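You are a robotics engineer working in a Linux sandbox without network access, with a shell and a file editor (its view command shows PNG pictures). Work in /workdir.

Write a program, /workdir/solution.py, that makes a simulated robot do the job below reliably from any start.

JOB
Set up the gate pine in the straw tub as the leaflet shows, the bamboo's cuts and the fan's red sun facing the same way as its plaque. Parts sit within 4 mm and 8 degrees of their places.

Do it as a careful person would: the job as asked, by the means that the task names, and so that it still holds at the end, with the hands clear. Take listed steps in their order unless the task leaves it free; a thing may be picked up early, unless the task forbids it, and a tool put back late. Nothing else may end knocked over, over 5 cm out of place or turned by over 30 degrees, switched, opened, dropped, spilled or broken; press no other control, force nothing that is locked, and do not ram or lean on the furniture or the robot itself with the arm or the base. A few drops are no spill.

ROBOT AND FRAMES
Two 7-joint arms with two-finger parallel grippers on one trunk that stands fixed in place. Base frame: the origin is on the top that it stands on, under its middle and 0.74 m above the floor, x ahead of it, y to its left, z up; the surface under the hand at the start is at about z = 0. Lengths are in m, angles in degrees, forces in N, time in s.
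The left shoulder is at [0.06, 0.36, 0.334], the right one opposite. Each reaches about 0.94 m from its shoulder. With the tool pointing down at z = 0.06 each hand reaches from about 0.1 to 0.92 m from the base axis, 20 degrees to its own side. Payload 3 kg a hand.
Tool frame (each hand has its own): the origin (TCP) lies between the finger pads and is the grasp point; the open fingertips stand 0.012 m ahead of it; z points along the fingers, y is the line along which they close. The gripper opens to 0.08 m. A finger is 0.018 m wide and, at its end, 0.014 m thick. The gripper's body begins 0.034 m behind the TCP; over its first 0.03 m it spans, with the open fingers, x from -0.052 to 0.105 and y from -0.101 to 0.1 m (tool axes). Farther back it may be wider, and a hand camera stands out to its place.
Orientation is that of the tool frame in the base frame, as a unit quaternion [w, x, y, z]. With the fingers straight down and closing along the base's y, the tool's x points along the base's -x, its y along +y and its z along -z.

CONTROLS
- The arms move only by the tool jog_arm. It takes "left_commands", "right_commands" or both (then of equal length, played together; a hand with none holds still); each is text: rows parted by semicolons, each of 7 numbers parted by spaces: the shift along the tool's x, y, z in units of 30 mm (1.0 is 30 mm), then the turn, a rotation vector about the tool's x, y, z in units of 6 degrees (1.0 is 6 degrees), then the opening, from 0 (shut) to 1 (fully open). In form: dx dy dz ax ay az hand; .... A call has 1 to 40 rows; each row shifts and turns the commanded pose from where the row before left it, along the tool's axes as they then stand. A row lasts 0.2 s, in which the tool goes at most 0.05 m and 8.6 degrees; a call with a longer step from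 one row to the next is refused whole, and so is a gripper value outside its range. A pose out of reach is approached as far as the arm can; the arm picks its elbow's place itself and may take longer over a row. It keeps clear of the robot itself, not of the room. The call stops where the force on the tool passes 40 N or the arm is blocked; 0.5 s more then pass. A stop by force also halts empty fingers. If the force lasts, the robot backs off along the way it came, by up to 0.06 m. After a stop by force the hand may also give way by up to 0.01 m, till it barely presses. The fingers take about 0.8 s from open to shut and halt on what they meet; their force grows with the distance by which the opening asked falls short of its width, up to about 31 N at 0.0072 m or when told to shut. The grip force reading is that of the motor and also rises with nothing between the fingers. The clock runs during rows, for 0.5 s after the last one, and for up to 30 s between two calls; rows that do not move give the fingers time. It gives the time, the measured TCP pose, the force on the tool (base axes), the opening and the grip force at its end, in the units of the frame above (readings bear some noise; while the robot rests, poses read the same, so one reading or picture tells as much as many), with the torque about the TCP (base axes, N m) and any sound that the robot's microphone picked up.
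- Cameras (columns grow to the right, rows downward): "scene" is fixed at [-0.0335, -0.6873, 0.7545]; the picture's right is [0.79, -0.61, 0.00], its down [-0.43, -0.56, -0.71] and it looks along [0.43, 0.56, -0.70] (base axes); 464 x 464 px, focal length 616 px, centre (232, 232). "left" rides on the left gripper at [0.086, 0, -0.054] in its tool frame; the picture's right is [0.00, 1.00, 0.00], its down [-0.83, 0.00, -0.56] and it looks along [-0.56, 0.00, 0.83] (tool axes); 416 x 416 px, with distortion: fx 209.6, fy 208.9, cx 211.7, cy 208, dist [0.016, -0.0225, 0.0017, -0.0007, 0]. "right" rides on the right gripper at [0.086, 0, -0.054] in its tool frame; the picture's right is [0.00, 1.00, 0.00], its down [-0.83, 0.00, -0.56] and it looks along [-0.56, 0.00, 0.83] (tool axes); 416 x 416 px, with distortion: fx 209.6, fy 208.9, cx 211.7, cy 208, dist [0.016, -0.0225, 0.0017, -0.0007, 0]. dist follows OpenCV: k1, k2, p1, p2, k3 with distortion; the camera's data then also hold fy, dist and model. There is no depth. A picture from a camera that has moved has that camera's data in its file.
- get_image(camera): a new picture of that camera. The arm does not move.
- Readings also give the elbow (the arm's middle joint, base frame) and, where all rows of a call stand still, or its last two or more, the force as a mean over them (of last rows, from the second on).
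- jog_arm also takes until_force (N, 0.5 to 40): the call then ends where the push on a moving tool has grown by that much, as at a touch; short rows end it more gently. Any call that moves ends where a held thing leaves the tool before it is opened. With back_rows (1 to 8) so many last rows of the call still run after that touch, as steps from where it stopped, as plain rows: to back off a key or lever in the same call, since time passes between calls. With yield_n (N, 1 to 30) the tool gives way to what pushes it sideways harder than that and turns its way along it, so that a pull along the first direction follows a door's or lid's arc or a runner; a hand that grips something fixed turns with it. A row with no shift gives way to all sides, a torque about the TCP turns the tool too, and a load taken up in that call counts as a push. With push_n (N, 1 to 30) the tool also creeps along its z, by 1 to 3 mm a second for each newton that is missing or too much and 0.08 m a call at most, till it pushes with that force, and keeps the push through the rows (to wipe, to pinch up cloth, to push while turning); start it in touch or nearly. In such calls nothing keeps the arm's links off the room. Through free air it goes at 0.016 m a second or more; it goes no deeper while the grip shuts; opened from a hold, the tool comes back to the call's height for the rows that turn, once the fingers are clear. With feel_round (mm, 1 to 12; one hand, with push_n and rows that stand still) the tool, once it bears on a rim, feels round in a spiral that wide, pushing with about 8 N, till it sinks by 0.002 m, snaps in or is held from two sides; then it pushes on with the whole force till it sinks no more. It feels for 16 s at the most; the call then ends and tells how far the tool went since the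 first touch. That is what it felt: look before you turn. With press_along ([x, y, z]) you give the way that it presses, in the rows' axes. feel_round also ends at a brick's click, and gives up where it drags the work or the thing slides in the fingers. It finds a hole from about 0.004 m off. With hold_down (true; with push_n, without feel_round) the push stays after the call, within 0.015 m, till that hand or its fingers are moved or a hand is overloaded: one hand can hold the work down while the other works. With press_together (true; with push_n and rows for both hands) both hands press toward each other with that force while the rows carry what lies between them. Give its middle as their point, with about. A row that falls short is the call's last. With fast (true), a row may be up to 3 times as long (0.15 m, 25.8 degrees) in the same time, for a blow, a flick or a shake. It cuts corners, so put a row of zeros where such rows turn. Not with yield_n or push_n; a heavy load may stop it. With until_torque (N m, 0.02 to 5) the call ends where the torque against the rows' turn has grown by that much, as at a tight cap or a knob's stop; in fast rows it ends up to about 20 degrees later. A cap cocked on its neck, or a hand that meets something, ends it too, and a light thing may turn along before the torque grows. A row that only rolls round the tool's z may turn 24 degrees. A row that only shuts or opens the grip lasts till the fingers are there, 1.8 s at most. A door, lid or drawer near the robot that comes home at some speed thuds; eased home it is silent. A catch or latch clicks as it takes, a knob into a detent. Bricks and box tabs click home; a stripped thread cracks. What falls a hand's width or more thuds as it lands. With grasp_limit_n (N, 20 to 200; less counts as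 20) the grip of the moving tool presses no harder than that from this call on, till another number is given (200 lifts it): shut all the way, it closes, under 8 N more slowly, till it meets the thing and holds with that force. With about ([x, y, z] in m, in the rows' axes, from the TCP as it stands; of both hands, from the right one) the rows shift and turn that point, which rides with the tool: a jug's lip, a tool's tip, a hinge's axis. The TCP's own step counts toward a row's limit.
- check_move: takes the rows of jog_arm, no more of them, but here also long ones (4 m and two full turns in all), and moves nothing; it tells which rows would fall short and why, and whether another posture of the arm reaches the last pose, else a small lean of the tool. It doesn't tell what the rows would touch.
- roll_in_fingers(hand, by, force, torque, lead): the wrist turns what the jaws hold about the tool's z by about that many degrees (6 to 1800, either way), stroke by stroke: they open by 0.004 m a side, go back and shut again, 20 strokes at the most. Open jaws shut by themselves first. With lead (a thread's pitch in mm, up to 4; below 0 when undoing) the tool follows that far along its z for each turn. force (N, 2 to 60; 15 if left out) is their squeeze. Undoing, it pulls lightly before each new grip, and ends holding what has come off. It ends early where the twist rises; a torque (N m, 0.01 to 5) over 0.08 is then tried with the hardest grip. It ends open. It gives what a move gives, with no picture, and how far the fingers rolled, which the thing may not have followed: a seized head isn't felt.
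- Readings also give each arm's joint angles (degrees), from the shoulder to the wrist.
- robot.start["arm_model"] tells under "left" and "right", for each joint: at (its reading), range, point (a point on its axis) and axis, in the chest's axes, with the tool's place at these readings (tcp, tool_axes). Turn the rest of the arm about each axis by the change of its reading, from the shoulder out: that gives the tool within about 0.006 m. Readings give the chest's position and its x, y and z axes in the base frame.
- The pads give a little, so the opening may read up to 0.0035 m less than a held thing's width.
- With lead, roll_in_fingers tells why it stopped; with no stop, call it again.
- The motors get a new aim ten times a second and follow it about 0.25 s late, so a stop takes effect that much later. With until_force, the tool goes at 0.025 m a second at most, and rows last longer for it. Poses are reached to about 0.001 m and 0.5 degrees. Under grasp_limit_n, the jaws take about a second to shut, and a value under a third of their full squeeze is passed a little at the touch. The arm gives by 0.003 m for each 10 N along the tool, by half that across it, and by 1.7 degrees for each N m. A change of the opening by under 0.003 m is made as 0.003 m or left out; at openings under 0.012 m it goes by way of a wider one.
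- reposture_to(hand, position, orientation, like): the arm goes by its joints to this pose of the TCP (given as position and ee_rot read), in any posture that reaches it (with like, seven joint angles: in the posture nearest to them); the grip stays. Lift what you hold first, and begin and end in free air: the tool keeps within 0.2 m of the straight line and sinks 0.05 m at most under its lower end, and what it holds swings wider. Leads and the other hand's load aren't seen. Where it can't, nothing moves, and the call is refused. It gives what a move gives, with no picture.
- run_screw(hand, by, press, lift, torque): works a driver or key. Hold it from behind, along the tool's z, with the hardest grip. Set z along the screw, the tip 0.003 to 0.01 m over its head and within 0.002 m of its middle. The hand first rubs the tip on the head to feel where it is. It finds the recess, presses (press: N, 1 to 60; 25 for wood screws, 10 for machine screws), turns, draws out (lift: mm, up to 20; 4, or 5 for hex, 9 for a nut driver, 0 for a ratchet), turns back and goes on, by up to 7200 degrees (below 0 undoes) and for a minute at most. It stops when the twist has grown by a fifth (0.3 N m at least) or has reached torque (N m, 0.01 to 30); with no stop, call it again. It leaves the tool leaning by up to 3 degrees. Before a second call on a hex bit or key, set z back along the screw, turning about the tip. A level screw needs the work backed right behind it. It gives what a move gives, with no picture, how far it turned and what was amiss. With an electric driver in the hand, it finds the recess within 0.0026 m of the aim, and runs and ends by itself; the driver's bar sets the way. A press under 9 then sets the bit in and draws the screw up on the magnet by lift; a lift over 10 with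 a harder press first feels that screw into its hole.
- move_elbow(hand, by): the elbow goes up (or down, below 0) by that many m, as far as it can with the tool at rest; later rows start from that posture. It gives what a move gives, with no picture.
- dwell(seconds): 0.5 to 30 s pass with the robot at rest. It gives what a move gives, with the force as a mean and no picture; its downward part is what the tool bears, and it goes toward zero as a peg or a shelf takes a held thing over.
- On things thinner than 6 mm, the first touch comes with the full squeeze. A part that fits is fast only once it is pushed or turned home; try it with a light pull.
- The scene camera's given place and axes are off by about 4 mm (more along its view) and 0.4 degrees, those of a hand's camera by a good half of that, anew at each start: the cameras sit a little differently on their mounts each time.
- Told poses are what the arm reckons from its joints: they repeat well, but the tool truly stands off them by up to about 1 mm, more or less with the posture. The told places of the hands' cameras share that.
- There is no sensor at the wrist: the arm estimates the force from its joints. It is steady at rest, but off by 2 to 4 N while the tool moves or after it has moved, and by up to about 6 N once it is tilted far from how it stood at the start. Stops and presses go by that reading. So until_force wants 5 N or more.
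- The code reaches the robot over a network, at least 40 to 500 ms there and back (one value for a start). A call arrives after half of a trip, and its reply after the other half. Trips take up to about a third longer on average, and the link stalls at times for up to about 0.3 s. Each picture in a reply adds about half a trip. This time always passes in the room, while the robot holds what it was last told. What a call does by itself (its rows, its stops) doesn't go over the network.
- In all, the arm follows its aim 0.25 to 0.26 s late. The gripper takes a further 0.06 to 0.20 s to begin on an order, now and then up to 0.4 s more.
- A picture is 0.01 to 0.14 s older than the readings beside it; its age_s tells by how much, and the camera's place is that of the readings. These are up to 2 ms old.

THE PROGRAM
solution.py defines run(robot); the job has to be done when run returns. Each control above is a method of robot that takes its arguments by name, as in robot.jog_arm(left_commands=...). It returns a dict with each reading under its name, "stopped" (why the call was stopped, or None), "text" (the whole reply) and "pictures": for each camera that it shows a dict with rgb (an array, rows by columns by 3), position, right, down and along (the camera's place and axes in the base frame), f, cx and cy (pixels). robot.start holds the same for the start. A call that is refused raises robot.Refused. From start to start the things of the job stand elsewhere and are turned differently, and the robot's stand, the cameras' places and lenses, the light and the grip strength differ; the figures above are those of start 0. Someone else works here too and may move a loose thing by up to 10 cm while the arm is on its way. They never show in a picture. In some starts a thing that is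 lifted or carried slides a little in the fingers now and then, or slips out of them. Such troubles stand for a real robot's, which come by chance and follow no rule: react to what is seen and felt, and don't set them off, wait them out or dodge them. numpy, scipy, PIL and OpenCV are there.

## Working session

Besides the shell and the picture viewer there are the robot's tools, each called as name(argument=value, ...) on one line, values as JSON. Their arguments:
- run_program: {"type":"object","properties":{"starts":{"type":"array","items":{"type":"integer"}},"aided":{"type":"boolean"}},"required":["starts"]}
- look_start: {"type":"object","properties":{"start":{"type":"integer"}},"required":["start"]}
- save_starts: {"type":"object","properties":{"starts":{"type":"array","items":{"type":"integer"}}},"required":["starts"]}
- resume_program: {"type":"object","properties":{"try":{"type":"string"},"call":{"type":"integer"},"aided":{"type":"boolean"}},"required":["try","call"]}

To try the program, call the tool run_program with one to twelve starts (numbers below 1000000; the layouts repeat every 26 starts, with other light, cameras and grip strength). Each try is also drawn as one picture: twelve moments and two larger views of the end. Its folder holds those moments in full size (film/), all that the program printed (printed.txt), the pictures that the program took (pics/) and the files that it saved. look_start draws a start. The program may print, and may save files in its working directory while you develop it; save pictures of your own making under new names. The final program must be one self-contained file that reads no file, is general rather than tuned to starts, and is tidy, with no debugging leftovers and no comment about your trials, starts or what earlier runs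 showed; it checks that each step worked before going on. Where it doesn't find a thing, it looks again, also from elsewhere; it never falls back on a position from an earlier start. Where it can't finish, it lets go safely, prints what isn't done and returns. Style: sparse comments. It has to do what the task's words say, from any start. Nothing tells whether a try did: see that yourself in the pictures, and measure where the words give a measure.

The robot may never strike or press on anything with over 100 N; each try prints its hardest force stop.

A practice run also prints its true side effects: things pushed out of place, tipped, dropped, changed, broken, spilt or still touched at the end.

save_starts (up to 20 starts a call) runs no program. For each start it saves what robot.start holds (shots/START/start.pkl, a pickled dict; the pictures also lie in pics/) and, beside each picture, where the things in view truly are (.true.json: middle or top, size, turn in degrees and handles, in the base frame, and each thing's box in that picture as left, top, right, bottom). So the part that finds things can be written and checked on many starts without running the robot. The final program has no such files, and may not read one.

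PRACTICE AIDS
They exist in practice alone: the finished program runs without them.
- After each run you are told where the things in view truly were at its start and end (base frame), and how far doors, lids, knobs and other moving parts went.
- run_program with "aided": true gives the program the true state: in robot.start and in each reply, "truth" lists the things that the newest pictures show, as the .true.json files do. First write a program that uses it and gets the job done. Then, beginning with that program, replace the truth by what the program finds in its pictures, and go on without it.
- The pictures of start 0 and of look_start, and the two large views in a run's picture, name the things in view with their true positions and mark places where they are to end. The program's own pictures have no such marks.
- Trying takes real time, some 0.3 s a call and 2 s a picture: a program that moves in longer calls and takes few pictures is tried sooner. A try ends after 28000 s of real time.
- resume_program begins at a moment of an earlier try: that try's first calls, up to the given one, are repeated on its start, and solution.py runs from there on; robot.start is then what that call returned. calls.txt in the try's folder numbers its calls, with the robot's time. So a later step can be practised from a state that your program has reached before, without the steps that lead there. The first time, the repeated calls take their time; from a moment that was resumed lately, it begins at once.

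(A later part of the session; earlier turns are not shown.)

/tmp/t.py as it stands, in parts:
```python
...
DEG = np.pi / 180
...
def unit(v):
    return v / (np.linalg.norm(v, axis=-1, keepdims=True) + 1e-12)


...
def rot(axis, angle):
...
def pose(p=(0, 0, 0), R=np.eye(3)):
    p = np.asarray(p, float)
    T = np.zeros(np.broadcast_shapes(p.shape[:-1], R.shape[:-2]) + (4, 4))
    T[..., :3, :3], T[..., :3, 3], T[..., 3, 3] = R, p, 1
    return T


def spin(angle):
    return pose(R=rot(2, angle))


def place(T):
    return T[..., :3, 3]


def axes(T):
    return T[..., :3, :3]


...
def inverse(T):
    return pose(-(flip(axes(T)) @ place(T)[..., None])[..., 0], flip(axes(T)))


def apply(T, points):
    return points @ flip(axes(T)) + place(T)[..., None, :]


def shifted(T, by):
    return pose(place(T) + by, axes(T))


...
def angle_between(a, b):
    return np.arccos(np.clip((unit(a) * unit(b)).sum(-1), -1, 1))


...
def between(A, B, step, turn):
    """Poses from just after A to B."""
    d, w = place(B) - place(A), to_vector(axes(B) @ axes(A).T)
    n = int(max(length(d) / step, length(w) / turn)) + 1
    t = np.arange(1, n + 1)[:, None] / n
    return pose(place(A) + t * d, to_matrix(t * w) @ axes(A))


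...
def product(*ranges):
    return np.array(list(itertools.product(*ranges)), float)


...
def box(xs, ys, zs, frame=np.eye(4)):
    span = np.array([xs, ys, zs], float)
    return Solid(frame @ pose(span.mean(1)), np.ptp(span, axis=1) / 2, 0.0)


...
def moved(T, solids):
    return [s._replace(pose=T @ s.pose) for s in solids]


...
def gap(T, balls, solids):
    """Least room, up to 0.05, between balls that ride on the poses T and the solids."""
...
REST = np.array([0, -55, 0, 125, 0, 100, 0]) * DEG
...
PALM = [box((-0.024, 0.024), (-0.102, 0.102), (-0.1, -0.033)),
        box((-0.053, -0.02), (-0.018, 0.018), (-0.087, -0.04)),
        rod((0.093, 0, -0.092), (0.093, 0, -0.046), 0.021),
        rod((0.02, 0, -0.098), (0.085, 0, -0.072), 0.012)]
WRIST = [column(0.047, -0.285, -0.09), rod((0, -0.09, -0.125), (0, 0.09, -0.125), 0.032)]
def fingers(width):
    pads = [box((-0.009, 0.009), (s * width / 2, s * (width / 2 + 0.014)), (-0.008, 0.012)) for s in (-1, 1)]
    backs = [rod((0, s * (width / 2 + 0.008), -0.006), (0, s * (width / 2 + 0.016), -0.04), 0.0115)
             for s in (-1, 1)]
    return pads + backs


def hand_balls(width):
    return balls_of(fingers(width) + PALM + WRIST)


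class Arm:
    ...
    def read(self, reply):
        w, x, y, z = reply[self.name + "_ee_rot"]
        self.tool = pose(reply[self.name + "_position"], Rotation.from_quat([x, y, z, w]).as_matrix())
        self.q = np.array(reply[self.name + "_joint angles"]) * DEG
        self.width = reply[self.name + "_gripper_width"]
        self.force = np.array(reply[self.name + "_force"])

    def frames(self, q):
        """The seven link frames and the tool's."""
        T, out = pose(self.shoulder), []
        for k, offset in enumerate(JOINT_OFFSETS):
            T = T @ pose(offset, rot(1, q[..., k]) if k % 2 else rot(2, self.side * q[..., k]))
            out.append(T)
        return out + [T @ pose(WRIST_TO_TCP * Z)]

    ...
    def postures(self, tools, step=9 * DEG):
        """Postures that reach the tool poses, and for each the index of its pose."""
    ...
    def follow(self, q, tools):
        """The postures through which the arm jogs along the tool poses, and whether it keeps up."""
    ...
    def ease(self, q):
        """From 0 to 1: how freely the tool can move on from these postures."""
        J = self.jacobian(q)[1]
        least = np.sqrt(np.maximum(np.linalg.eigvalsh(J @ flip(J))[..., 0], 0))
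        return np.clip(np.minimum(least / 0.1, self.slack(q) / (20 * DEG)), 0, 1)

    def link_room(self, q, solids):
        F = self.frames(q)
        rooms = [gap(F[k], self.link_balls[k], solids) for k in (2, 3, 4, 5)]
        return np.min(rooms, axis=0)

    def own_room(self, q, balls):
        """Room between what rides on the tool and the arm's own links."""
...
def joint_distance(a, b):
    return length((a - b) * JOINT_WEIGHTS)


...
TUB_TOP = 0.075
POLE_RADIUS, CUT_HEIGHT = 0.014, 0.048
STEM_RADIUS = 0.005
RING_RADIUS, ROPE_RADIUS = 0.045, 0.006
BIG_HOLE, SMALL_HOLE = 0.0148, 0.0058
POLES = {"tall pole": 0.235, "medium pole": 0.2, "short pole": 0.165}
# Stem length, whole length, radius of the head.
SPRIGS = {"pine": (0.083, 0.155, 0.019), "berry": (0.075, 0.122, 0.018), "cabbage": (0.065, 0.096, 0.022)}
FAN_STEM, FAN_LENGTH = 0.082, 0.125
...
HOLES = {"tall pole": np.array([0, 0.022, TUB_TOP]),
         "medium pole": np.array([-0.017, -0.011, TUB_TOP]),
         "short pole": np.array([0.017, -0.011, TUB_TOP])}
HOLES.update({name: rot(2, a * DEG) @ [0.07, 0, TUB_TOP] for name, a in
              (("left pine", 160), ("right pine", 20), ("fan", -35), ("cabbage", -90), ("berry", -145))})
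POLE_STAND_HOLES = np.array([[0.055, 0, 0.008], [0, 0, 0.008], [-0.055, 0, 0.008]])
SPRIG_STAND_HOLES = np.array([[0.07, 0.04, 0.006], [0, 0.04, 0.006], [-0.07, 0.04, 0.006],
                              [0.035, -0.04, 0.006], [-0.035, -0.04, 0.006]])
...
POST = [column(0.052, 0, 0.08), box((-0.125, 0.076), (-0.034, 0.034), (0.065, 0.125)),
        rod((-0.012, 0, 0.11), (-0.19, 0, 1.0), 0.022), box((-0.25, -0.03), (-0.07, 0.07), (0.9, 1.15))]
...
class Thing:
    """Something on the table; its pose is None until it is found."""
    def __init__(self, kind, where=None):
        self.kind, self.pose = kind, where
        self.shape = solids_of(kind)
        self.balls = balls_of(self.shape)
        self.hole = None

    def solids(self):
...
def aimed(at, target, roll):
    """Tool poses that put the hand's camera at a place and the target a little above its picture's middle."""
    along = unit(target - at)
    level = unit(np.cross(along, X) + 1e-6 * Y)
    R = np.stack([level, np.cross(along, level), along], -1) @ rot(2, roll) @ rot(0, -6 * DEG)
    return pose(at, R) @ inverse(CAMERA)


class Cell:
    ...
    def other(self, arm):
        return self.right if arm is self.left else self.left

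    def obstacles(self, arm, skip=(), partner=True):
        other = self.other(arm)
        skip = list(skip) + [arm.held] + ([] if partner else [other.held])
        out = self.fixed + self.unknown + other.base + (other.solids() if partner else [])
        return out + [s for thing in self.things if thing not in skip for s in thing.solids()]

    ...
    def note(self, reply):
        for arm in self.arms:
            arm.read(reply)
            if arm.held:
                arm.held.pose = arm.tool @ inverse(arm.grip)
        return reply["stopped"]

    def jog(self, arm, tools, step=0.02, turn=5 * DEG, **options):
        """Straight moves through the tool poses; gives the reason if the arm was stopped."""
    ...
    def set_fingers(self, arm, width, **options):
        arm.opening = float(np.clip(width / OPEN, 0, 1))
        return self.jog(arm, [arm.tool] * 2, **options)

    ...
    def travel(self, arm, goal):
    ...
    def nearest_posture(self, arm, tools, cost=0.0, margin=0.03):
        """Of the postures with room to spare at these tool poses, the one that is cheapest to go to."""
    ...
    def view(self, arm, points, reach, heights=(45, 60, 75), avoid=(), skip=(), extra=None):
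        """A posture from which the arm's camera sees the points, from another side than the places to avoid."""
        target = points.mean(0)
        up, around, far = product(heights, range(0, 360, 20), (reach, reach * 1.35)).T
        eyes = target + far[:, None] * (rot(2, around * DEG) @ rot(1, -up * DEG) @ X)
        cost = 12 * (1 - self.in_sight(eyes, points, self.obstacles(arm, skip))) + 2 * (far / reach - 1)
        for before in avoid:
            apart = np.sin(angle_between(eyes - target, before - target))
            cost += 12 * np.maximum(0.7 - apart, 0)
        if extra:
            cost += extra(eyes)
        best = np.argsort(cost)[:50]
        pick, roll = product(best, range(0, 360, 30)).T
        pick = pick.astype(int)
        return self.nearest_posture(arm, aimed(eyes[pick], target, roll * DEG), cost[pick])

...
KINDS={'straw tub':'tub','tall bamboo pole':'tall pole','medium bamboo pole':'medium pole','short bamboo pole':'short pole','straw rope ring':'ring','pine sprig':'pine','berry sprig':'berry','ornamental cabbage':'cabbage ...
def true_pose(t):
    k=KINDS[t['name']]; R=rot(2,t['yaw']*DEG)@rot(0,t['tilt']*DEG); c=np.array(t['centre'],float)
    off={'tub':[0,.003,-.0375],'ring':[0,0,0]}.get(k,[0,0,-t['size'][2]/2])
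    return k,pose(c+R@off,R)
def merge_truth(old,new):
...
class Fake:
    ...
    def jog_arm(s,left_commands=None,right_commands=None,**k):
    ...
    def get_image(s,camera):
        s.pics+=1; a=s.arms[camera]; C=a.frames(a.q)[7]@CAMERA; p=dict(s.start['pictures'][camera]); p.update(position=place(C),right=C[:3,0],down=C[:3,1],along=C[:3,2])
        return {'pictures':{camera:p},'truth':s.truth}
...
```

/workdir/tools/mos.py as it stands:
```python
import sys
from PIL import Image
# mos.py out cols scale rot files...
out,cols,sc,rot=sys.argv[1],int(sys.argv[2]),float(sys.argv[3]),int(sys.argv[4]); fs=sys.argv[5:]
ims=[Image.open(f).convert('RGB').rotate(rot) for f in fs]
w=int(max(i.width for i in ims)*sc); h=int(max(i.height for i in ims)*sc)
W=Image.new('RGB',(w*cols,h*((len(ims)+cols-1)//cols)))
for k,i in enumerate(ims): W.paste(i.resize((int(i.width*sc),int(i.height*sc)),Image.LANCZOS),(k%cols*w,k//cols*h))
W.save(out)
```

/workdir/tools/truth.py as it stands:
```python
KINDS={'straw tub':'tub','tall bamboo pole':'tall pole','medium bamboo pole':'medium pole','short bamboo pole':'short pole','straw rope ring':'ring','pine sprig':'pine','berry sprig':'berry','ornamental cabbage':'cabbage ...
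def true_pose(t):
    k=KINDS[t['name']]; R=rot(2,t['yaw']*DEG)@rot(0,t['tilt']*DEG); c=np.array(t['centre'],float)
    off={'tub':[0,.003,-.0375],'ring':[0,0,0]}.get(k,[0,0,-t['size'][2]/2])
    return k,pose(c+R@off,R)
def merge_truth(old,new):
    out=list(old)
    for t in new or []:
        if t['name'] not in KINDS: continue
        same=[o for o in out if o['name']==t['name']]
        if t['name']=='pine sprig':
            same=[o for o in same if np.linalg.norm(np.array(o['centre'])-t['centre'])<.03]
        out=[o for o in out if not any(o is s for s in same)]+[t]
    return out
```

```bash
cd /workdir && cat > src/f_grasp.py <<'EOF'
# ---------------------------------------------------------------- planning grips

TURNS = spin(np.arange(0, 360, 10) * DEG)
APPROACH, RETREAT, HOVER = 0.07, 0.05, 0.012

# Tool poses in the part's frame, by style and by turn about the part's axis.
Grips = namedtuple("Grips", "poses cost")
Way = namedtuple("Way", "arm grip start track price")


def back(tools, by):
    return tools @ pose(-by * Z)


def all_grips(part):
    styles = []
    if part.kind == "ring":
        for lean, side, skew in product((0, 50, 60, 70, 80), (90, -90), (-25, 0, 25)):
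            R = rot(1, (lean + 180) * DEG) @ rot(2, side * DEG) @ rot(1, skew * DEG)
            styles.append((back(pose(RING_RADIUS * X, R), 0.003 if lean else 0.007), abs(skew) / 12))
    else:
        if part.kind in POLES:
            top = POLES[part.kind] - CUT_HEIGHT - 0.012
            heights, leans = np.arange(top, 0.02, -0.022), (65, 77, 90, 110)
        else:
            top = (FAN_STEM if part.kind == "fan" else SPRIGS[part.kind][0]) - 0.012
            heights, leans = np.arange(top, 0.009, -0.0105), (60, 75, 90, 105, 120, 135)
        for height, lean, side in product(heights, leans, (0, 180)):
            R = rot(1, (lean + 180) * DEG) @ rot(2, side * DEG)
            styles.append((back(pose(height * Z, R), 0.003), 10 * (top - height)))
    poses, cost = map(np.array, zip(*styles))
    fits = gap(poses, hand_balls(part.width + 0.012), part.shape) > 0.0015
    return Grips(TURNS @ poses[fits, None], np.repeat(cost[fits, None], len(TURNS), 1))


class Options:
    """One straight-line track of the tool for each grip; they are priced roughly and checked on demand."""

    def __init__(self, arm, grips, tracks, widths, solids, margin):
        self.arm, self.grips, self.solids = arm, grips, solids
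        self.tracks = tracks.reshape(len(tracks), -1, 4, 4)
        self.hands = [hand_balls(width) for width in widths]
        self.ways = {}
        live = np.flatnonzero(np.isfinite(grips.cost))
        room = np.full(len(live), 0.05)
        for step in np.argsort(self.tracks[:, 0, 2, 3]):
            ends = 0.012 if step in (0, len(tracks) - 1) else 0
            room = np.minimum(room, gap(self.tracks[step, live], self.hands[step], solids[1:]) - ends)
            high = gap(self.tracks[step, live], self.hands[step], solids[:1]) > 0.0002
            live, room = live[high & (room > margin)], room[high & (room > margin)]
        self.cost = np.full(grips.cost.size, np.inf)
        self.cost[live] = grips.cost.flat[live] + 250 * np.maximum(0.014 - room, 0)
        q, index = arm.postures(self.tracks[0, live], 20 * DEG)
        clear = arm.link_room(q, solids) > 0.015
        price = np.full(grips.cost.size, np.inf)
        np.minimum.at(price, live[index[clear]], self.posture_cost(q[clear]))
        self.price = (price + self.cost).reshape(grips.cost.shape)

    def posture_cost(self, q):
        return 0.3 * joint_distance(q, REST) + 3 * (1 - self.arm.ease(q))

    def way(self, index):
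        """The checked way for a grip, or None; its price is put right."""
        k = np.ravel_multi_index(index, self.price.shape)
        if k not in self.ways:
            arm, track = self.arm, self.tracks[:, k]
            q = arm.postures(track[:1])[0]
            price, room, now = self.posture_cost(q), np.full(len(q), 0.05), q
            for step, hand in enumerate(self.hands):
                if not len(q):
                    break
                path, good = arm.follow(now, between(track[max(step - 1, 0)], track[step], 0.025, 8 * DEG))
                now = path[-1]
                room = np.minimum.reduce([room, arm.link_room(now, self.solids), arm.own_room(now, hand)])
                price = np.maximum(price, self.posture_cost(now))
                q, now, price, room = (v[good & (room > 0.012)] for v in (q, now, price, room))
            price = price + 80 * np.maximum(0.035 - room, 0) + self.cost[k]
            self.price[index] = price.min(initial=np.inf)
            self.ways[k] = Way(arm, self.grips.poses[index], q[price.argmin()], track, price.min()) if len(q) else None
        return self.ways[k]

    def best(self, extra=0.0):
        """Index of the cheapest grip that holds up, or None."""
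        for _ in range(150):
            total = self.price + extra
            index = np.unravel_index(total.argmin(), total.shape)
            if np.isinf(total[index]):
                break
            known = np.ravel_multi_index(index, total.shape) in self.ways
            if self.way(index) and known:
                return index
        return None


class Planner(Cell):
    def pick_options(self, arm, part, grips):
        tools = part.pose @ grips.poses
        upright = part.pose[2, 2] > 0.9 and part.kind != "ring"
        rise = part.pose[:3, 2] * 0.06 if upright else 0.07 * Z
        tracks = np.array([back(tools, APPROACH), back(tools, APPROACH / 2), back(tools, 0.015), tools,
                           shifted(tools, rise / 2), shifted(tools, rise)])
        widths = [part.width + 0.02] * 4 + [part.width] * 2
        return Options(arm, grips, tracks, widths, self.obstacles(arm, [part], partner=False), 0.002)

    def seat(self, part):
        return self.tub.pose @ pose(HOLES[part.hole] - part.depth * Z)

    def place_options(self, arm, part, grips):
        solids = self.obstacles(arm, [part], partner=False)
        seated = self.seat(part) @ grips.poses
        loose = part.width + 0.008
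        drop = np.full(grips.cost.shape, np.inf)
        for height in np.arange(0, part.most_drop + 0.001, 0.005):
            rest = np.isinf(drop) & np.isfinite(grips.cost)
            free = gap(shifted(seated[rest], height * Z), hand_balls(loose), solids[:1] + self.tub.solids()) > 0.004
            drop[rest] = np.where(free, height, np.inf)
        tools = shifted(seated, np.nan_to_num(drop, posinf=0)[..., None] * Z)
        if part.kind == "ring":
            above = shifted(seated, (self.highest() + HOVER + 0.01 - TUB_TOP) * Z)
            aside = shifted(above, 0.025 * Z)
        else:
            above = shifted(seated, (part.depth + HOVER) * Z)
            aside = shifted(above, axes(self.tub.pose) @ (0.03 * unit(HOLES[part.hole] * [1, 1, 0]) + 0.02 * Z))
        down = [pose(place(above) + t * (place(tools) - place(above)), axes(tools)) for t in (0, 0.33, 0.66)]
        tracks = np.array([aside] + down + [tools, back(tools, 0.02), back(tools, RETREAT)])
        grips = grips._replace(cost=grips.cost + (150 if part.kind != "ring" else 60) * drop)
        return Options(arm, grips, tracks, [part.width] * 4 + [loose] * 3, solids, 0.002)

    def highest(self):
        return max([TUB_TOP] + [t.pose[2, 3] + POLES[t.kind] for t in self.things if t.kind in POLES and t.done])

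    def direct(self, picks, places, part):
        """The cheapest pick whose grip also serves for placing, and the price of both."""
        for _ in range(100):
            index = picks.best(places.price.min(1, keepdims=True) if part.round else places.price)
            if index is None:
                break
            onward = (index[0], places.price[index[0]].argmin()) if part.round else index
            before = places.price[onward]
            if places.way(onward) and places.price[onward] <= before + 1e-9:
                return picks.way(index), picks.price[index] + before
        return None, np.inf

    def meeting(self, giver, grip, part, grips, cost):
        """Where in the air the other hand can take the part over: the giver's posture and the taker's way."""
        taker = self.other(giver)
        giving = moved(grip, fingers(part.width) + PALM + WRIST)
        live = np.argwhere(np.isfinite(cost))
        taking = grips.poses[tuple(live.T)]
        room = np.min([gap(back(taking, by), hand_balls(part.width + 0.024), giving) for by in (0, 0.03)], axis=0)
        leaving = inverse(taking) @ back(grip, 0.01)
        room = np.minimum(room, gap(leaving, hand_balls(part.width + 0.02), fingers(part.width) + PALM + WRIST))
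        price = cost[tuple(live.T)] + 250 * np.maximum(0.012 - room, 0) \
            + 1.5 * abs(angle_between(taking[:, :3, 2], grip[:3, 2]) - 130 * DEG)
        order = [k for k in np.argsort(price) if room[k] > 0.004]
        for k in order[:3] + order[3:60:6]:
            found = self.meeting_place(giver, taker, grip, taking[k])
            if found:
                return tuple(live[k]), found[0], Way(taker, taking[k], found[1], None, price[k] + found[2])
        return None

    def meeting_place(self, giver, taker, grip, taking):
        across = unit(grip[:3, 2] - taking[:3, 2])
        level = unit(np.cross(across, np.eye(3)[np.argmin(abs(across))]))
        x, z, swing, yaw = product((0.36, 0.48), (0.4, 0.48), range(0, 360, 20), (-30, 0, 30)).T
        R = rot(2, (yaw + 90 * giver.side - 90) * DEG) @ rot(1, swing * DEG) \
            @ np.array([np.cross(across, level), across, level])
        where = pose(np.c_[x, 0 * x, z], R) @ pose(-(place(grip) + place(taking)) / 2)
        hand, best = hand_balls(0.05), []
        for arm, tools in ((giver, where @ grip), (taker, back(where @ taking, APPROACH))):
            solids = self.obstacles(arm, [giver.held], partner=False)
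            q, index = arm.postures(tools, 20 * DEG)
            price = 0.3 * joint_distance(q, REST) + 3 * (1 - arm.ease(q))
            price[(gap(tools, hand, solids)[index] < 0.04) | (arm.link_room(q, solids) < 0.04)] = np.inf
            least, posture = np.full(len(tools), np.inf), np.zeros((len(tools), 7))
            order = np.argsort(-price)
            least[index[order]], posture[index[order]] = price[order], q[order]
            best.append((least, posture))
        total = best[0][0] + best[1][0]
        for k in np.argsort(total)[:12]:
            if np.isinf(total[k]):
                break
            give, take = best[0][1][k], best[1][1][k]
            path, near = taker.follow(take, between(back(where[k] @ taking, APPROACH), where[k] @ taking, 0.025, 1))
            away = giver.follow(give, between(where[k] @ grip, back(where[k] @ grip, RETREAT), 0.025, 1))[1]
            apart = min(taker.link_room(path, giver.solids(give)).min(), giver.link_room(give, taker.solids(path[-1])))
            if near and away and min(apart, giver.own_room(give, hand), taker.own_room(take, hand)) > 0.025:
                return give, take, total[k]
        return None

    def onward(self, giver, grip, part, grips, places):
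        """A handing over after which the other hand can place the part."""
        for _ in range(25):
            cost = places.price.min(1, keepdims=True) + 0 * places.price if part.round else places.price
            found = self.meeting(giver, grip, part, grips, np.where(np.isnan(cost), np.min(places.price, 1)[:, None], cost))
            if not found:
                break
            style, turn = found[0]
            if places.way((style, places.price[style].argmin() if part.round else turn)):
                return found
        return None
EOF
python3 - <<'EOF'
import re
s=open('/workdir/src/c_things.py').read()
s=s.replace('''        self.hole = None
''','''        self.hole, self.done = None, False
        self.round = kind in SPRIGS or kind == "ring"
        self.width = 2 * (POLE_RADIUS if kind in POLES else ROPE_RADIUS if kind == "ring" else STEM_RADIUS)
        self.depth = 0 if kind == "ring" else POLE_DEPTH if kind in POLES else STEM_DEPTH
        self.most_drop = 0.03 if kind == "ring" else 0.015
''')
s=s.replace('''POLES = {''','''POLE_DEPTH, STEM_DEPTH = 0.045, 0.035
POLES = {''',1)
s=s.replace('''              (("left pine", 160), ("right pine", 20), ("fan", -35), ("cabbage", -90), ("berry", -145))})
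''','''              (("left pine", 160), ("right pine", 20), ("fan", -35), ("cabbage", -90), ("berry", -145))})
HOLES["ring"] = np.array([0, 0, TUB_TOP + ROPE_RADIUS])
''')
open('/workdir/src/c_things.py','w').write(s)
EOF
cat > tools/exp1.py <<'EOF'
def run(robot):
    c=Planner(robot); truth=[merge_truth([],robot.start['truth'])]
    def snap(arm):
        r=robot.get_image(camera=arm.name); truth[0]=merge_truth(truth[0],r.get('truth')); return r['truth']
    for a in c.arms: c.jog(a,[shifted(a.tool,[-.03,0,max(.4-a.tool[2,3],0)])],step=.04)
    for a in c.arms: c.rest(a)
    for a in c.arms:
        s=-a.side
        for at,to,roll in (((.33,.24*s,.48),(.22,.22*s,0),180),((.45,.2*s,.5),(.43,.2*s,0),0)):
            d=np.array([-30,-15,0,15,30]); q,_=c.nearest_posture(a,aimed(np.array([at]*5),np.array(to),(d+roll)*DEG),abs(d)/30)
            c.travel(a,q); snap(a)
        c.rest(a)
    c.things=[Thing(*true_pose(t)) for t in truth[0]]; c.unknown=[]
    c.tub=[t for t in c.things if t.kind=='tub'][0]
    for kind,hole in (('tall pole','tall pole'),('pine','right pine'),('fan','fan'),('cabbage','cabbage')):
        part=[t for t in c.things if t.kind==kind][0]; part.hole=hole
        part.depth=.06 if kind in POLES else .045
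        G=all_grips(part); best=(None,np.inf)
        for a in c.arms:
            r=c.direct(c.pick_options(a,part,G),c.place_options(a,part,G),part)
            if r[1]<best[1]: best=r
        w=best[0]; print(kind,best[1])
        if not w: continue
        a=w.arm; c.set_fingers(a,part.width+.02); c.travel(a,w.start); c.jog(a,[w.track[3]],step=.01)
        c.set_fingers(a,0); a.held,a.grip=part,w.grip; print('width',a.width,a.force,'grip',np.round(w.grip,3))
        c.jog(a,[w.track[-1]],step=.01); print(a.force)
        P=c.place_options(a,part,Grips((TURNS if part.round else TURNS[:1])@a.grip[None,None],np.zeros((1,36 if part.round else 1))))
        v=P.way(P.best()); c.travel(a,v.start); c.jog(a,[v.track[1]]); c.jog(a,[v.track[1]])
        o=c.other(a); q,_=c.view(o,np.array([place(part.pose),apply(c.tub.pose,HOLES[hole][None])[0]]),.16,(20,35,50),[],[part,c.tub]); c.travel(o,q)
        tr=snap(o); print([t for t in tr if KINDS.get(t['name']) in(kind,'tub')]); print('think',np.round(place(part.pose),4),np.round(part.pose[:3,2],3))
        st=c.jog(a,[shifted(a.tool,[0,0,-.085])],step=.004,until_force=8); print('down',st,'tip',np.round(place(part.pose),4),a.force)
        snap(o)
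        if part.pose[2,3]>.068:
            r=robot.jog_arm(**{a.name+'_commands':'0 0 0 0 0 0 0;0 0 0 0 0 0 0'},push_n=10,feel_round=5,press_along=(axes(a.tool).T@-Z).tolist()); c.note(r); print(r['text'][:600]); print('tip',np.round(place(part.pose),4))
            st=c.jog(a,[shifted(a.tool,[0,0,-.06])],step=.004,until_force=8); print('down',st,'tip',np.round(place(part.pose),4),a.force)
        c.set_fingers(a,part.width+.008); a.held=None; c.jog(a,[back(a.tool,.05)]); part.done=True
        tr=snap(o); print([t for t in tr if KINDS.get(t['name']) in(kind,'tub')])
        c.rest(o); c.rest(a)
EOF
cat src/a_geom.py src/b_arm.py src/c_things.py src/e_cell.py src/f_grasp.py tools/truth.py tools/exp1.py > solution.py
cat solution.py tools/fake.py > /tmp/t.py; cat >> /tmp/t.py <<'EOF'
import sys,time
t=time.time(); f=Fake(int(sys.argv[1])); Fake.feel=None
_j=Fake.jog_arm
try: run(f)
finally: print(time.time()-t,f.t)
EOF
python3 /tmp/t.py 0 2>&1 | cut -c1-200 | grep -v "^\[{" | head -60
```

```text
tall pole 2.884490751314146
width 0.0 [0 0 0] grip [[-0.211  0.866  0.453 -0.001]
 [ 0.366  0.5   -0.785  0.002]
 [-0.906 -0.    -0.423  0.176]
 [ 0.     0.     0.     1.   ]]
[0 0 0]
0.9626376628875732 43.998313313326236
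Traceback (most recent call last):
  File "/tmp/t.py", line 892, in <module>
    try: run(f)
         ~~~^^^
  File "/tmp/t.py", line 847, in run
    o=c.other(a); q,_=c.view(o,np.array([place(part.pose),apply(c.tub.pose,HOLES[hole][None])[0]]),.16,(20,35,50),[],[part,c.tub]); c.travel(o,q)
                                                                                                                                    ~~~~~~~~^^^^^
  File "/tmp/t.py", line 548, in travel
    if joint_distance(arm.q, goal) < 0.01:
       ~~~~~~~~~~~~~~^^^^^^^^^^^^^
  File "/tmp/t.py", line 340, in joint_distance
    return length((a - b) * JOINT_WEIGHTS)
                   ~~^~~
TypeError: unsupported operand type(s) for -: 'float' and 'NoneType'
```

```bash
cd /workdir && python3 - <<'EOF'
s=open('/workdir/src/e_cell.py').read()
old=s[s.index("        best = np.argsort(cost)[:50]"):s.index("    def snap")]
new='''        for some in np.array_split(np.argsort(cost), 3):
            pick, roll = product(some, range(0, 360, 30)).T
            pick = pick.astype(int)
            q, price = self.nearest_posture(arm, aimed(eyes[pick], target, roll * DEG), cost[pick])
            if q is not None:
                break
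        return q, price

'''
s=s.replace(old,new)
open('/workdir/src/e_cell.py','w').write(s)
EOF
cat > tools/mk.sh <<'EOF'
#!/bin/bash
# mk.sh extra files -> solution.py
cd /workdir; cat src/a_geom.py src/b_arm.py src/c_things.py src/e_cell.py src/f_grasp.py "$@" > solution.py
EOF
chmod +x tools/mk.sh; tools/mk.sh tools/truth.py tools/exp1.py
cat solution.py tools/fake.py > /tmp/t.py; cat >> /tmp/t.py <<'EOF'
import sys,time
t=time.time(); f=Fake(int(sys.argv[1])); Fake.feel=None
_j=Fake.jog_arm
try: run(f)
finally: print(time.time()-t,f.t)
EOF
for s in 0 1 3; do python3 /tmp/t.py $s 2>&1 | cut -c1-200 | grep -v "^\[{" | grep -v "^ \[" | head -40; done
```

```text
tall pole 2.884490751314146
width 0.0 [0 0 0] grip [[-0.211  0.866  0.453 -0.001]
[0 0 0]
think [ 0.2873 -0.021   0.0875] [-0. -0.  1.]
down None tip [ 0.2873 -0.0209  0.0025] [0 0 0]
pine 2.739583074893771
width 0.0 [0 0 0] grip [[-0.045  0.985  0.168 -0.001]
[0 0 0]
think [ 0.3051 -0.0843  0.0875] [-0. -0.  1.]
down None tip [ 0.3051 -0.0843  0.0025] [0 0 0]
fan inf
cabbage inf
9.65668249130249 113.58193064741994
tall pole 2.7394463038137293
width 0.0 [0 0 0] grip [[-0.211  0.866  0.453 -0.001]
[0 0 0]
7.78238844871521 44.69738650337658
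Traceback (most recent call last):
  File "/tmp/t.py", line 895, in <module>
    try: run(f)
         ~~~^^^
  File "/tmp/t.py", line 850, in run
    o=c.other(a); q,_=c.view(o,np.array([place(part.pose),apply(c.tub.pose,HOLES[hole][None])[0]]),.16,(20,35,50),[],[part,c.tub]); c.travel(o,q)
                                                                                                                                    ~~~~~~~~^^^^^
  File "/tmp/t.py", line 553, in travel
    raise Trouble(f"no clear way for the {arm.name} arm")
Trouble: no clear way for the right arm
tall pole 4.071032389727835
width 0.0 [0 0 0] grip [[ 0.145 -0.94   0.31  -0.001]
[0 0 0]
think [0.3975 0.1422 0.0875] [0. 0. 1.]
down None tip [0.3974 0.1422 0.0025] [0 0 0]
pine inf
fan inf
cabbage inf
2.758226156234741 63.742627564378324
```

run_program(starts=[0], aided=true)

```text
start 0: the program ran to its end; ended at 124 s after 58 calls; force stops 0; side effects: none; picture: runs/010_start0/film.png
truly, at the start (base frame, m): straw tub middle [0.263, -0.027, 0.038], turned -76.0 degrees; tall bamboo pole middle [0.372, 0.279, 0.125], turned -87.0 degrees; medium bamboo pole middle [0.343, 0.232, 0.108], turned -162.0 degrees; short bamboo pole middle [0.401, 0.326, 0.09], turned -102.0 degrees; pine sprig middle [0.454, -0.173, 0.019], turned 171.0 degrees; pine sprig middle [0.343, -0.402, 0.019], turned -90.0 degrees; berry sprig middle [0.579, -0.237, 0.018], turned 39.0 degrees; ornamental cabbage middle [0.456, -0.041, 0.014], turned -151.0 degrees; gold fan middle [0.36, -0.32, 0.069], turned -115.0 degrees; leaflet middle [0.646, 0.116, 0.133], turned -84.0 degrees; sprig stand middle [0.32, -0.25, 0.021], turned -90.0 degrees; clay flower pot middle [0.66, 0.53, 0.07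], turned -90.0 degrees; pole stand middle [0.372, 0.279, 0.02], turned -122.0 degrees; twine ball middle [0.66, -0.51, 0.035], turned -90.0 degrees
truly, at the end (base frame, m): straw tub middle [0.263, -0.027, 0.038], turned -76.0 degrees; tall bamboo pole middle [0.287, -0.021, 0.147], turned -75.0 degrees; medium bamboo pole middle [0.343, 0.232, 0.108], turned -162.0 degrees; short bamboo pole middle [0.401, 0.326, 0.09], turned -102.0 degrees; straw rope ring middle [0.167, 0.196, 0.007], turned -1.0 degrees; pine sprig middle [0.304, -0.084, 0.108], turned -117.0 degrees; pine sprig middle [0.343, -0.402, 0.019], turned -90.0 degrees; berry sprig middle [0.579, -0.237, 0.018], turned 39.0 degrees; ornamental cabbage middle [0.456, -0.041, 0.014], turned -151.0 degrees; gold fan middle [0.36, -0.32, 0.069], turned -115.0 degrees
tall pole 2.884490751314146
width 0.0267 [-1.4 -1.6 -0.1] grip [[-0.211  0.866  0.453 -0.001]
 [ 0.366  0.5   -0.785  0.002]
 [-0.906 -0.    -0.423  0.176]
 [ 0.     0.     0.     1.   ]]
[ 1.2 -0.6 -1.5]
[{'name': 'straw tub', 'centre': [0.263, -0.027, 0.038], 'size': [0.174, 0.18, 0.075], 'yaw': -76.0, 'tilt': 0, 'foot_top_z': [0.0, 0.075]}, {'name': 'tall bamboo pole', 'centre': [0.287, -0.022, 0.206], 'size': [0.028, 0.028, 0.235], 'yaw': -75.0, 'tilt': 0, 'foot_top_z': [0.089, 0.324]}]
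think [ 0.2876 -0.0212  0.0875] [-0.001  0.     1.   ]
down stopped in row 17 (left hand): the force on the tool changed by as much as was asked; the commanded pose now lies on the row's line, as far along as the tool got tip [ 0.2872 -0.021   0.0289] [0.7 0.7 0.2]
[{'name': 'straw tub', 'centre': [0.263, -0.027, 0.038], 'size': [0.174, 0.18, 0.075], 'yaw': -76.0, 'tilt': 0, 'foot_top_z': [0.0, 0.075]}, {'name': 'tall bamboo pole', 'centre': [0.287, -0.021, 0.147], 'size': [0.028, 0.028, 0.235], 'yaw': -75.0, 'tilt': 0, 'foot_top_z': [0.03, 0.265]}]
pine 2.739583074893771
width 0.0088 [-0.4 -1.2  0. ] grip [[-0.045  0.985  0.168 -0.001]
 [ 0.255  0.174 -0.951  0.003]
 [-0.966 -0.    -0.259  0.061]
 [ 0.     0.     0.     1.   ]]
[ 0.7 -0.1 -0.5]
[{'name': 'straw tub', 'centre': [0.263, -0.027, 0.038], 'size': [0.174, 0.18, 0.075], 'yaw': -76.0, 'tilt': 0, 'foot_top_z': [0.0, 0.075]}, {'name': 'pine sprig', 'centre': [0.304, -0.084, 0.165], 'size': [0.038, 0.038, 0.155], 'yaw': -117.0, 'tilt': 0, 'foot_top_z': [0.088, 0.243]}, {'name': 'pine sprig', 'centre': [0.343, -0.402, 0.019], 'size': [0.038, 0.038, 0.155], 'yaw': -90.0, 'tilt': 90, 'foot_top_z': [0.0, 0.038]}]
think [ 0.3055 -0.084   0.0871] [-0.001 -0.004  1.   ]
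down stopped in row 17 (right hand): the force on the tool changed by as much as was asked; the commanded pose now lies on the row's line, as far along as the tool got tip [ 0.306  -0.0839  0.0293] [ 1.  -0.1  2.3]
[{'name': 'straw tub', 'centre': [0.263, -0.027, 0.038], 'size': [0.174, 0.18, 0.075], 'yaw': -76.0, 'tilt': 0, 'foot_top_z': [0.0, 0.075]}, {'name': 'pine sprig', 'centre': [0.304, -0.084, 0.108], 'size': [0.038, 0.038, 0.155], 'yaw': -117.0, 'tilt': 0, 'foot_top_z': [0.03, 0.185]}, {'name': 'pine sprig', 'centre': [0.343, -0.402, 0.019], 'size': [0.038, 0.038, 0.155], 'yaw': -90.0, 'tilt': 90, 'foot_top_z': [0.0, 0.038]}]
fan inf
cabbage inf
```

View /workdir/runs/010_start0/film.png

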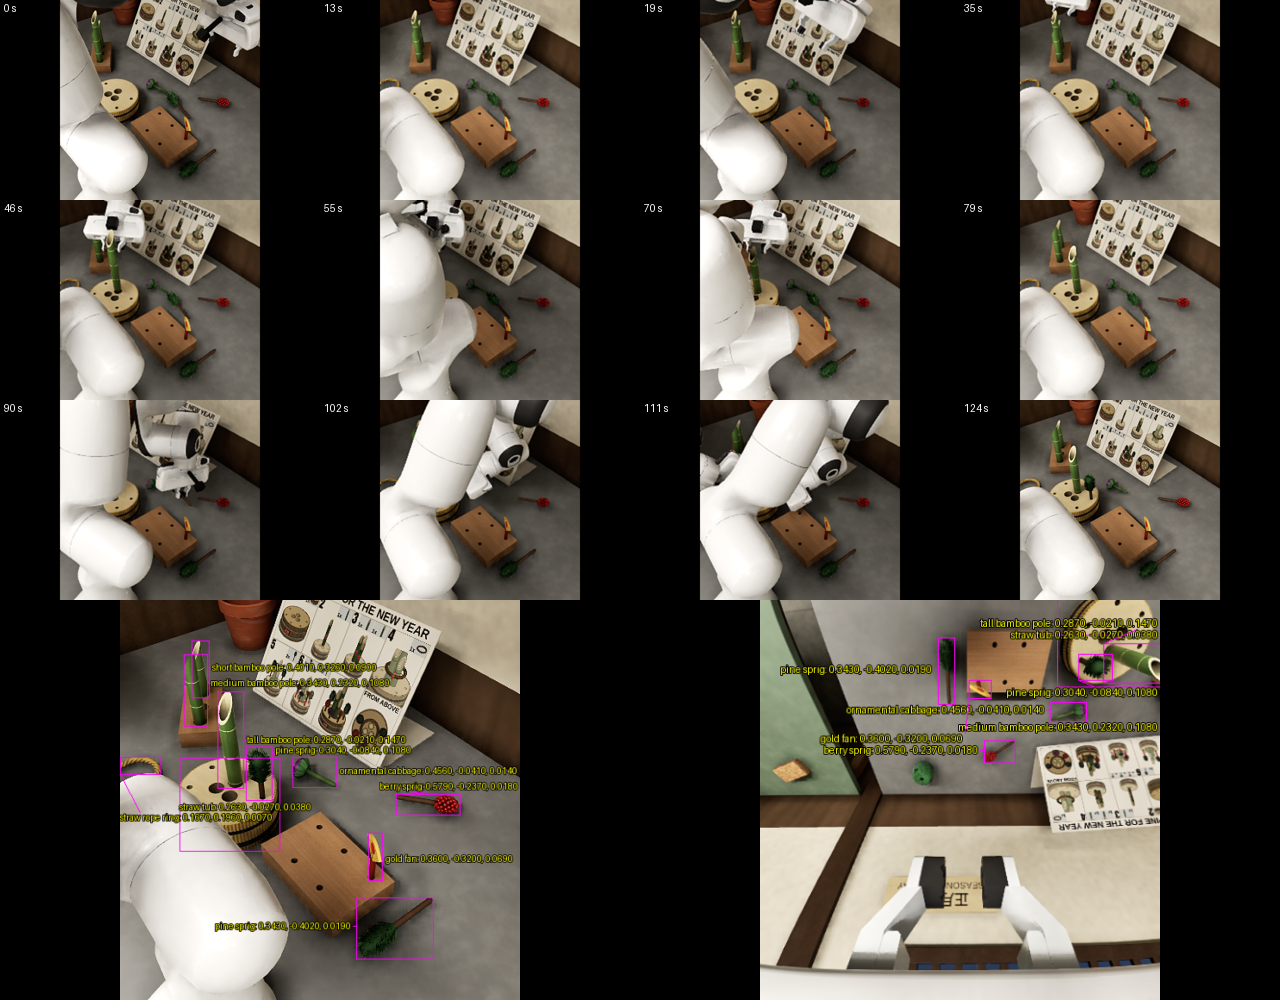

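```bash
cd /workdir && ls runs/010_start0/pics | grep png | tr '\n' ' '
```

```text
000_left.png 000_right.png 000_scene.png 007_left.png 010_left.png 014_right.png 016_right.png 035_right.png 038_right.png 041_right.png 065_left.png 068_left.png 071_left.png 
```

```bash
cd /workdir && python3 tools/mos.py /tmp/m.png 2 1.6 0 runs/010_start0/pics/{035_right,041_right,065_left,071_left}.png && echo ok
```

```text
ok
```

View /tmp/m.png

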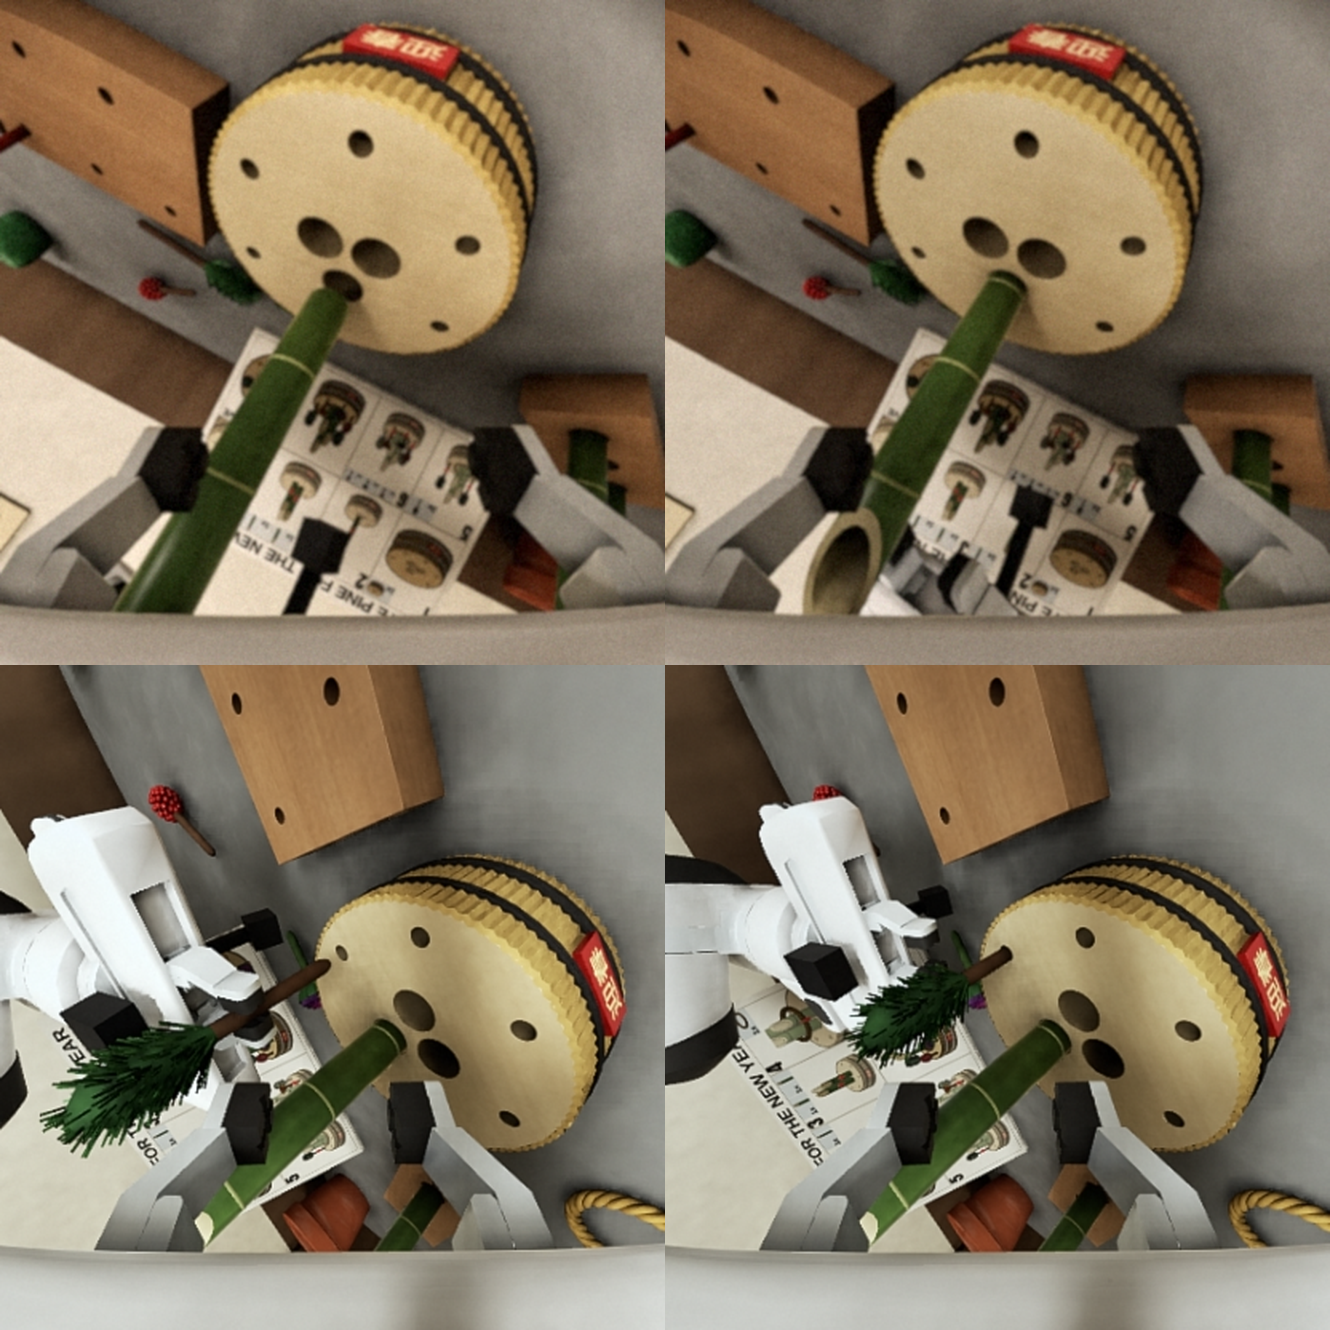

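```bash
cd /workdir && sed -i 's/POLE_DEPTH, STEM_DEPTH = 0.045, 0.035/HOLE_DEPTH = 0.045/; s/POLE_DEPTH if kind in POLES else STEM_DEPTH/HOLE_DEPTH/' src/c_things.py && cat > tools/study.py <<'EOF'
import sys,time
ORDER=[('tall pole',)*2,('medium pole',)*2,('short pole',)*2,('ring',)*2,('pine','left pine'),('pine','right pine'),('fan',)*2,('cabbage',)*2,('berry',)*2]
def study(n):
    f=Fake(n); c=Planner(f); c.unknown=[]
    c.things=[Thing(*true_pose(t)) for t in f.truth]; c.tub=[t for t in c.things if t.kind=='tub']
    if not c.tub: print(n,'no tub'); return
    c.tub=c.tub[0]
    pot=[t for t in c.things if t.kind=='pot']; tw=[t for t in c.things if t.kind=='twine']
    d=place(pot[0].pose)-[.66,.53,0] if pot else place(tw[0].pose)-[.66,-.51,0] if tw else np.zeros(3)
    c.fixed=c.fixed[:2]+[box((.8+d[0],1.5),(-1.5,1.5),(0,2)),box((-1,1),(.685+d[1],1.5),(0,2))]+POST
    for a in c.arms: a.q=REST.copy(); a.tool=a.frames(a.q)[7]
    out=[]; t0=time.time()
    for kind,hole in ORDER:
        ps=[t for t in c.things if t.kind==kind and not t.done]
        if not ps: out.append(kind[:4]+':-'); continue
        part=ps[0]; part.hole=hole; G=all_grips(part)
        P={a:c.pick_options(a,part,G) for a in c.arms}; Q={a:c.place_options(a,part,G) for a in c.arms}
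        r=min((c.direct(P[a],Q[a],part) for a in c.arms),key=lambda r:r[1]); s='%s:%.1f'%(kind[:4],r[1])
        if r[1]>7:
            s+='[P%s Q%s]'%tuple('/'.join('%.0f'%(o[a].way(o[a].best()).price) if o[a].best() else 'x' for a in c.arms) for o in(P,Q))
            hs=[]
            for a in c.arms:
                i=P[a].best()
                if i is None: continue
                a.held=part; m=c.onward(a,G.poses[i],part,G,Q[c.other(a)]); a.held=None
                hs.append('%.1f'%m[2].price if m else 'x')
            s+='H'+'/'.join(hs)
        out.append(s); part.pose=c.seat(part); part.done=True
    print(n,' '.join(out),'%.0fs'%(time.time()-t0),flush=True)
for n in sys.argv[1:]: study(int(n))
EOF
tools/mk.sh tools/truth.py; cat solution.py tools/fake.py tools/study.py > /tmp/t.py; export OMP_NUM_THREADS=1 OPENBLAS_NUM_THREADS=1; (python3 /tmp/t.py 0 1 2 3 4 5 6 > /tmp/o1 2>&1 & python3 /tmp/t.py 7 8 9 10 11 12 > /tmp/o2 2>&1; wait); cat /tmp/o1 /tmp/o2
```

```text
/tmp/t.py:800: RuntimeWarning: invalid value encountered in multiply
  cost = places.price.min(1, keepdims=True) + 0 * places.price if part.round else places.price
0 tall:2.9 medi:inf[P0/1 Q3/3]Hx/x shor:inf[P0/1 Q3/x]Hx/x ring:- pine:2.9 pine:inf[Px/1 Q2/2]H3.7 fan:inf[P4/0 Q5/7]Hx/x cabb:inf[P1/1 Qx/x]Hx/x berr:inf[P1/1 Qx/x]Hx/x 5s
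1 tall:2.6 medi:inf[P0/1 Q3/3]H5.5/4.4 shor:inf[P0/1 Qx/x]Hx/x ring:inf[Px/1 Q4/4]H6.1 pine:inf[P3/1 Q3/3]H3.8/5.9 pine:3.7 fan:inf[P3/0 Qx/7]Hx/x cabb:8.7[P1/2 Q8/x]Hx/x berr:5.4 8s
2 tall:2.7 medi:inf[P1/1 Q2/1]H3.1/4.4 shor:inf[P0/1 Qx/x]Hx/x ring:inf[Px/1 Q4/4]H6.2 pine:inf[Px/x Q2/2]H pine:inf[Px/2 Q5/x]Hx fan:inf[P4/0 Qx/4]Hx/x cabb:inf[P3/x Q6/x]Hx berr:4.1 7s
3 tall:3.0 medi:inf[P1/1 Q2/2]Hx/5.4 shor:inf[P0/x Q2/x]Hx ring:inf[Px/1 Q5/6]H7.3 pine:3.3 pine:- fan:8.6[P1/0 Q1/8]Hx/x cabb:inf[P3/3 Qx/x]Hx/x berr:6.0 6s
4 tall:2.6 medi:inf[P1/1 Q2/1]H3.1/6.8 shor:inf[P0/1 Q3/5]Hx/x ring:inf[P2/1 Q4/4]H6.5/6.4 pine:4.2 pine:3.8 fan:inf[P1/0 Q1/4]Hx/x cabb:inf[P1/0 Qx/x]Hx/x berr:9.1[P1/1 Q6/4]Hx/x 8s
5 tall:2.6 medi:inf[P2/1 Q1/3]H4.1/x shor:inf[P0/1 Q5/3]Hx/x ring:inf[Px/1 Q5/5]H7.0 pine:inf[P2/x Qx/x]Hx pine:inf[Px/x Q8/x]H fan:inf[Px/0 Q5/5]Hx cabb:inf[Px/x Qx/x]H berr:inf[P1/1 Qx/x]Hx/x 7s
6 tall:3.4 medi:inf[P1/1 Q2/1]H3.4/5.5 shor:4.4 ring:inf[Px/1 Q4/5]H6.4 pine:4.9 pine:4.0 fan:inf[Px/0 Q1/3]Hx cabb:8.6[P1/x Q7/7]Hx berr:inf[P1/1 Q6/4]H6.8/x 7s
/tmp/t.py:800: RuntimeWarning: invalid value encountered in multiply
  cost = places.price.min(1, keepdims=True) + 0 * places.price if part.round else places.price
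7 tall:2.6 medi:inf[P1/1 Q3/1]H3.0/6.0 shor:5.8 ring:inf[Px/1 Q4/4]H6.4 pine:inf[Px/x Q4/x]H pine:3.9 fan:7.8[Px/0 Q1/3]Hx cabb:inf[P1/0 Qx/x]Hx/x berr:inf[P2/1 Q6/x]Hx/x 6s
8 tall:2.5 medi:inf[P0/1 Q2/2]H6.6/7.7 shor:inf[P0/1 Q3/3]Hx/x ring:inf[Px/1 Q5/4]H7.5 pine:inf[P1/1 Qx/3]H3.7/x pine:4.6 fan:6.1 cabb:inf[P1/2 Qx/x]Hx/x berr:inf[P1/0 Qx/4]Hx/x 6s
9 tall:2.6 medi:inf[P0/2 Q7/3]H4.3/8.0 shor:inf[P0/x Q2/5]Hx ring:inf[P2/4 Q4/4]H6.4/6.3 pine:inf[Px/x Q3/x]H pine:1.2 fan:- cabb:inf[Px/x Qx/x]H berr:inf[Px/x Q7/x]H 5s
10 tall:3.3 medi:inf[P1/1 Q1/1]H3.8/7.3 shor:inf[P0/1 Qx/x]Hx/x ring:inf[Px/1 Q5/4]H7.1 pine:5.9 pine:inf[P1/2 Qx/x]Hx/x fan:inf[Px/0 Q4/3]Hx cabb:inf[P4/x Qx/4]Hx berr:5.1 7s
11 tall:2.6 medi:inf[P2/1 Q2/1]H3.0/6.7 shor:inf[P0/1 Q3/4]H6.3/x ring:inf[Px/1 Q5/5]H7.2 pine:5.6 pine:inf[P1/5 Qx/2]Hx/x fan:5.6 cabb:inf[P1/1 Qx/8]H10.2/x berr:inf[Px/x Q6/4]H 8s
12 tall:2.6 medi:inf[P0/1 Q1/1]H2.8/7.1 shor:inf[P0/1 Q3/5]Hx/x ring:inf[P2/1 Q4/5]H7.3/6.2 pine:inf[Px/x Q1/x]H pine:inf[Px/x Qx/x]H fan:7.9[Px/0 Q3/3]Hx cabb:inf[Px/1 Qx/x]Hx berr:inf[P1/2 Q5/4]Hx/x 7s
```

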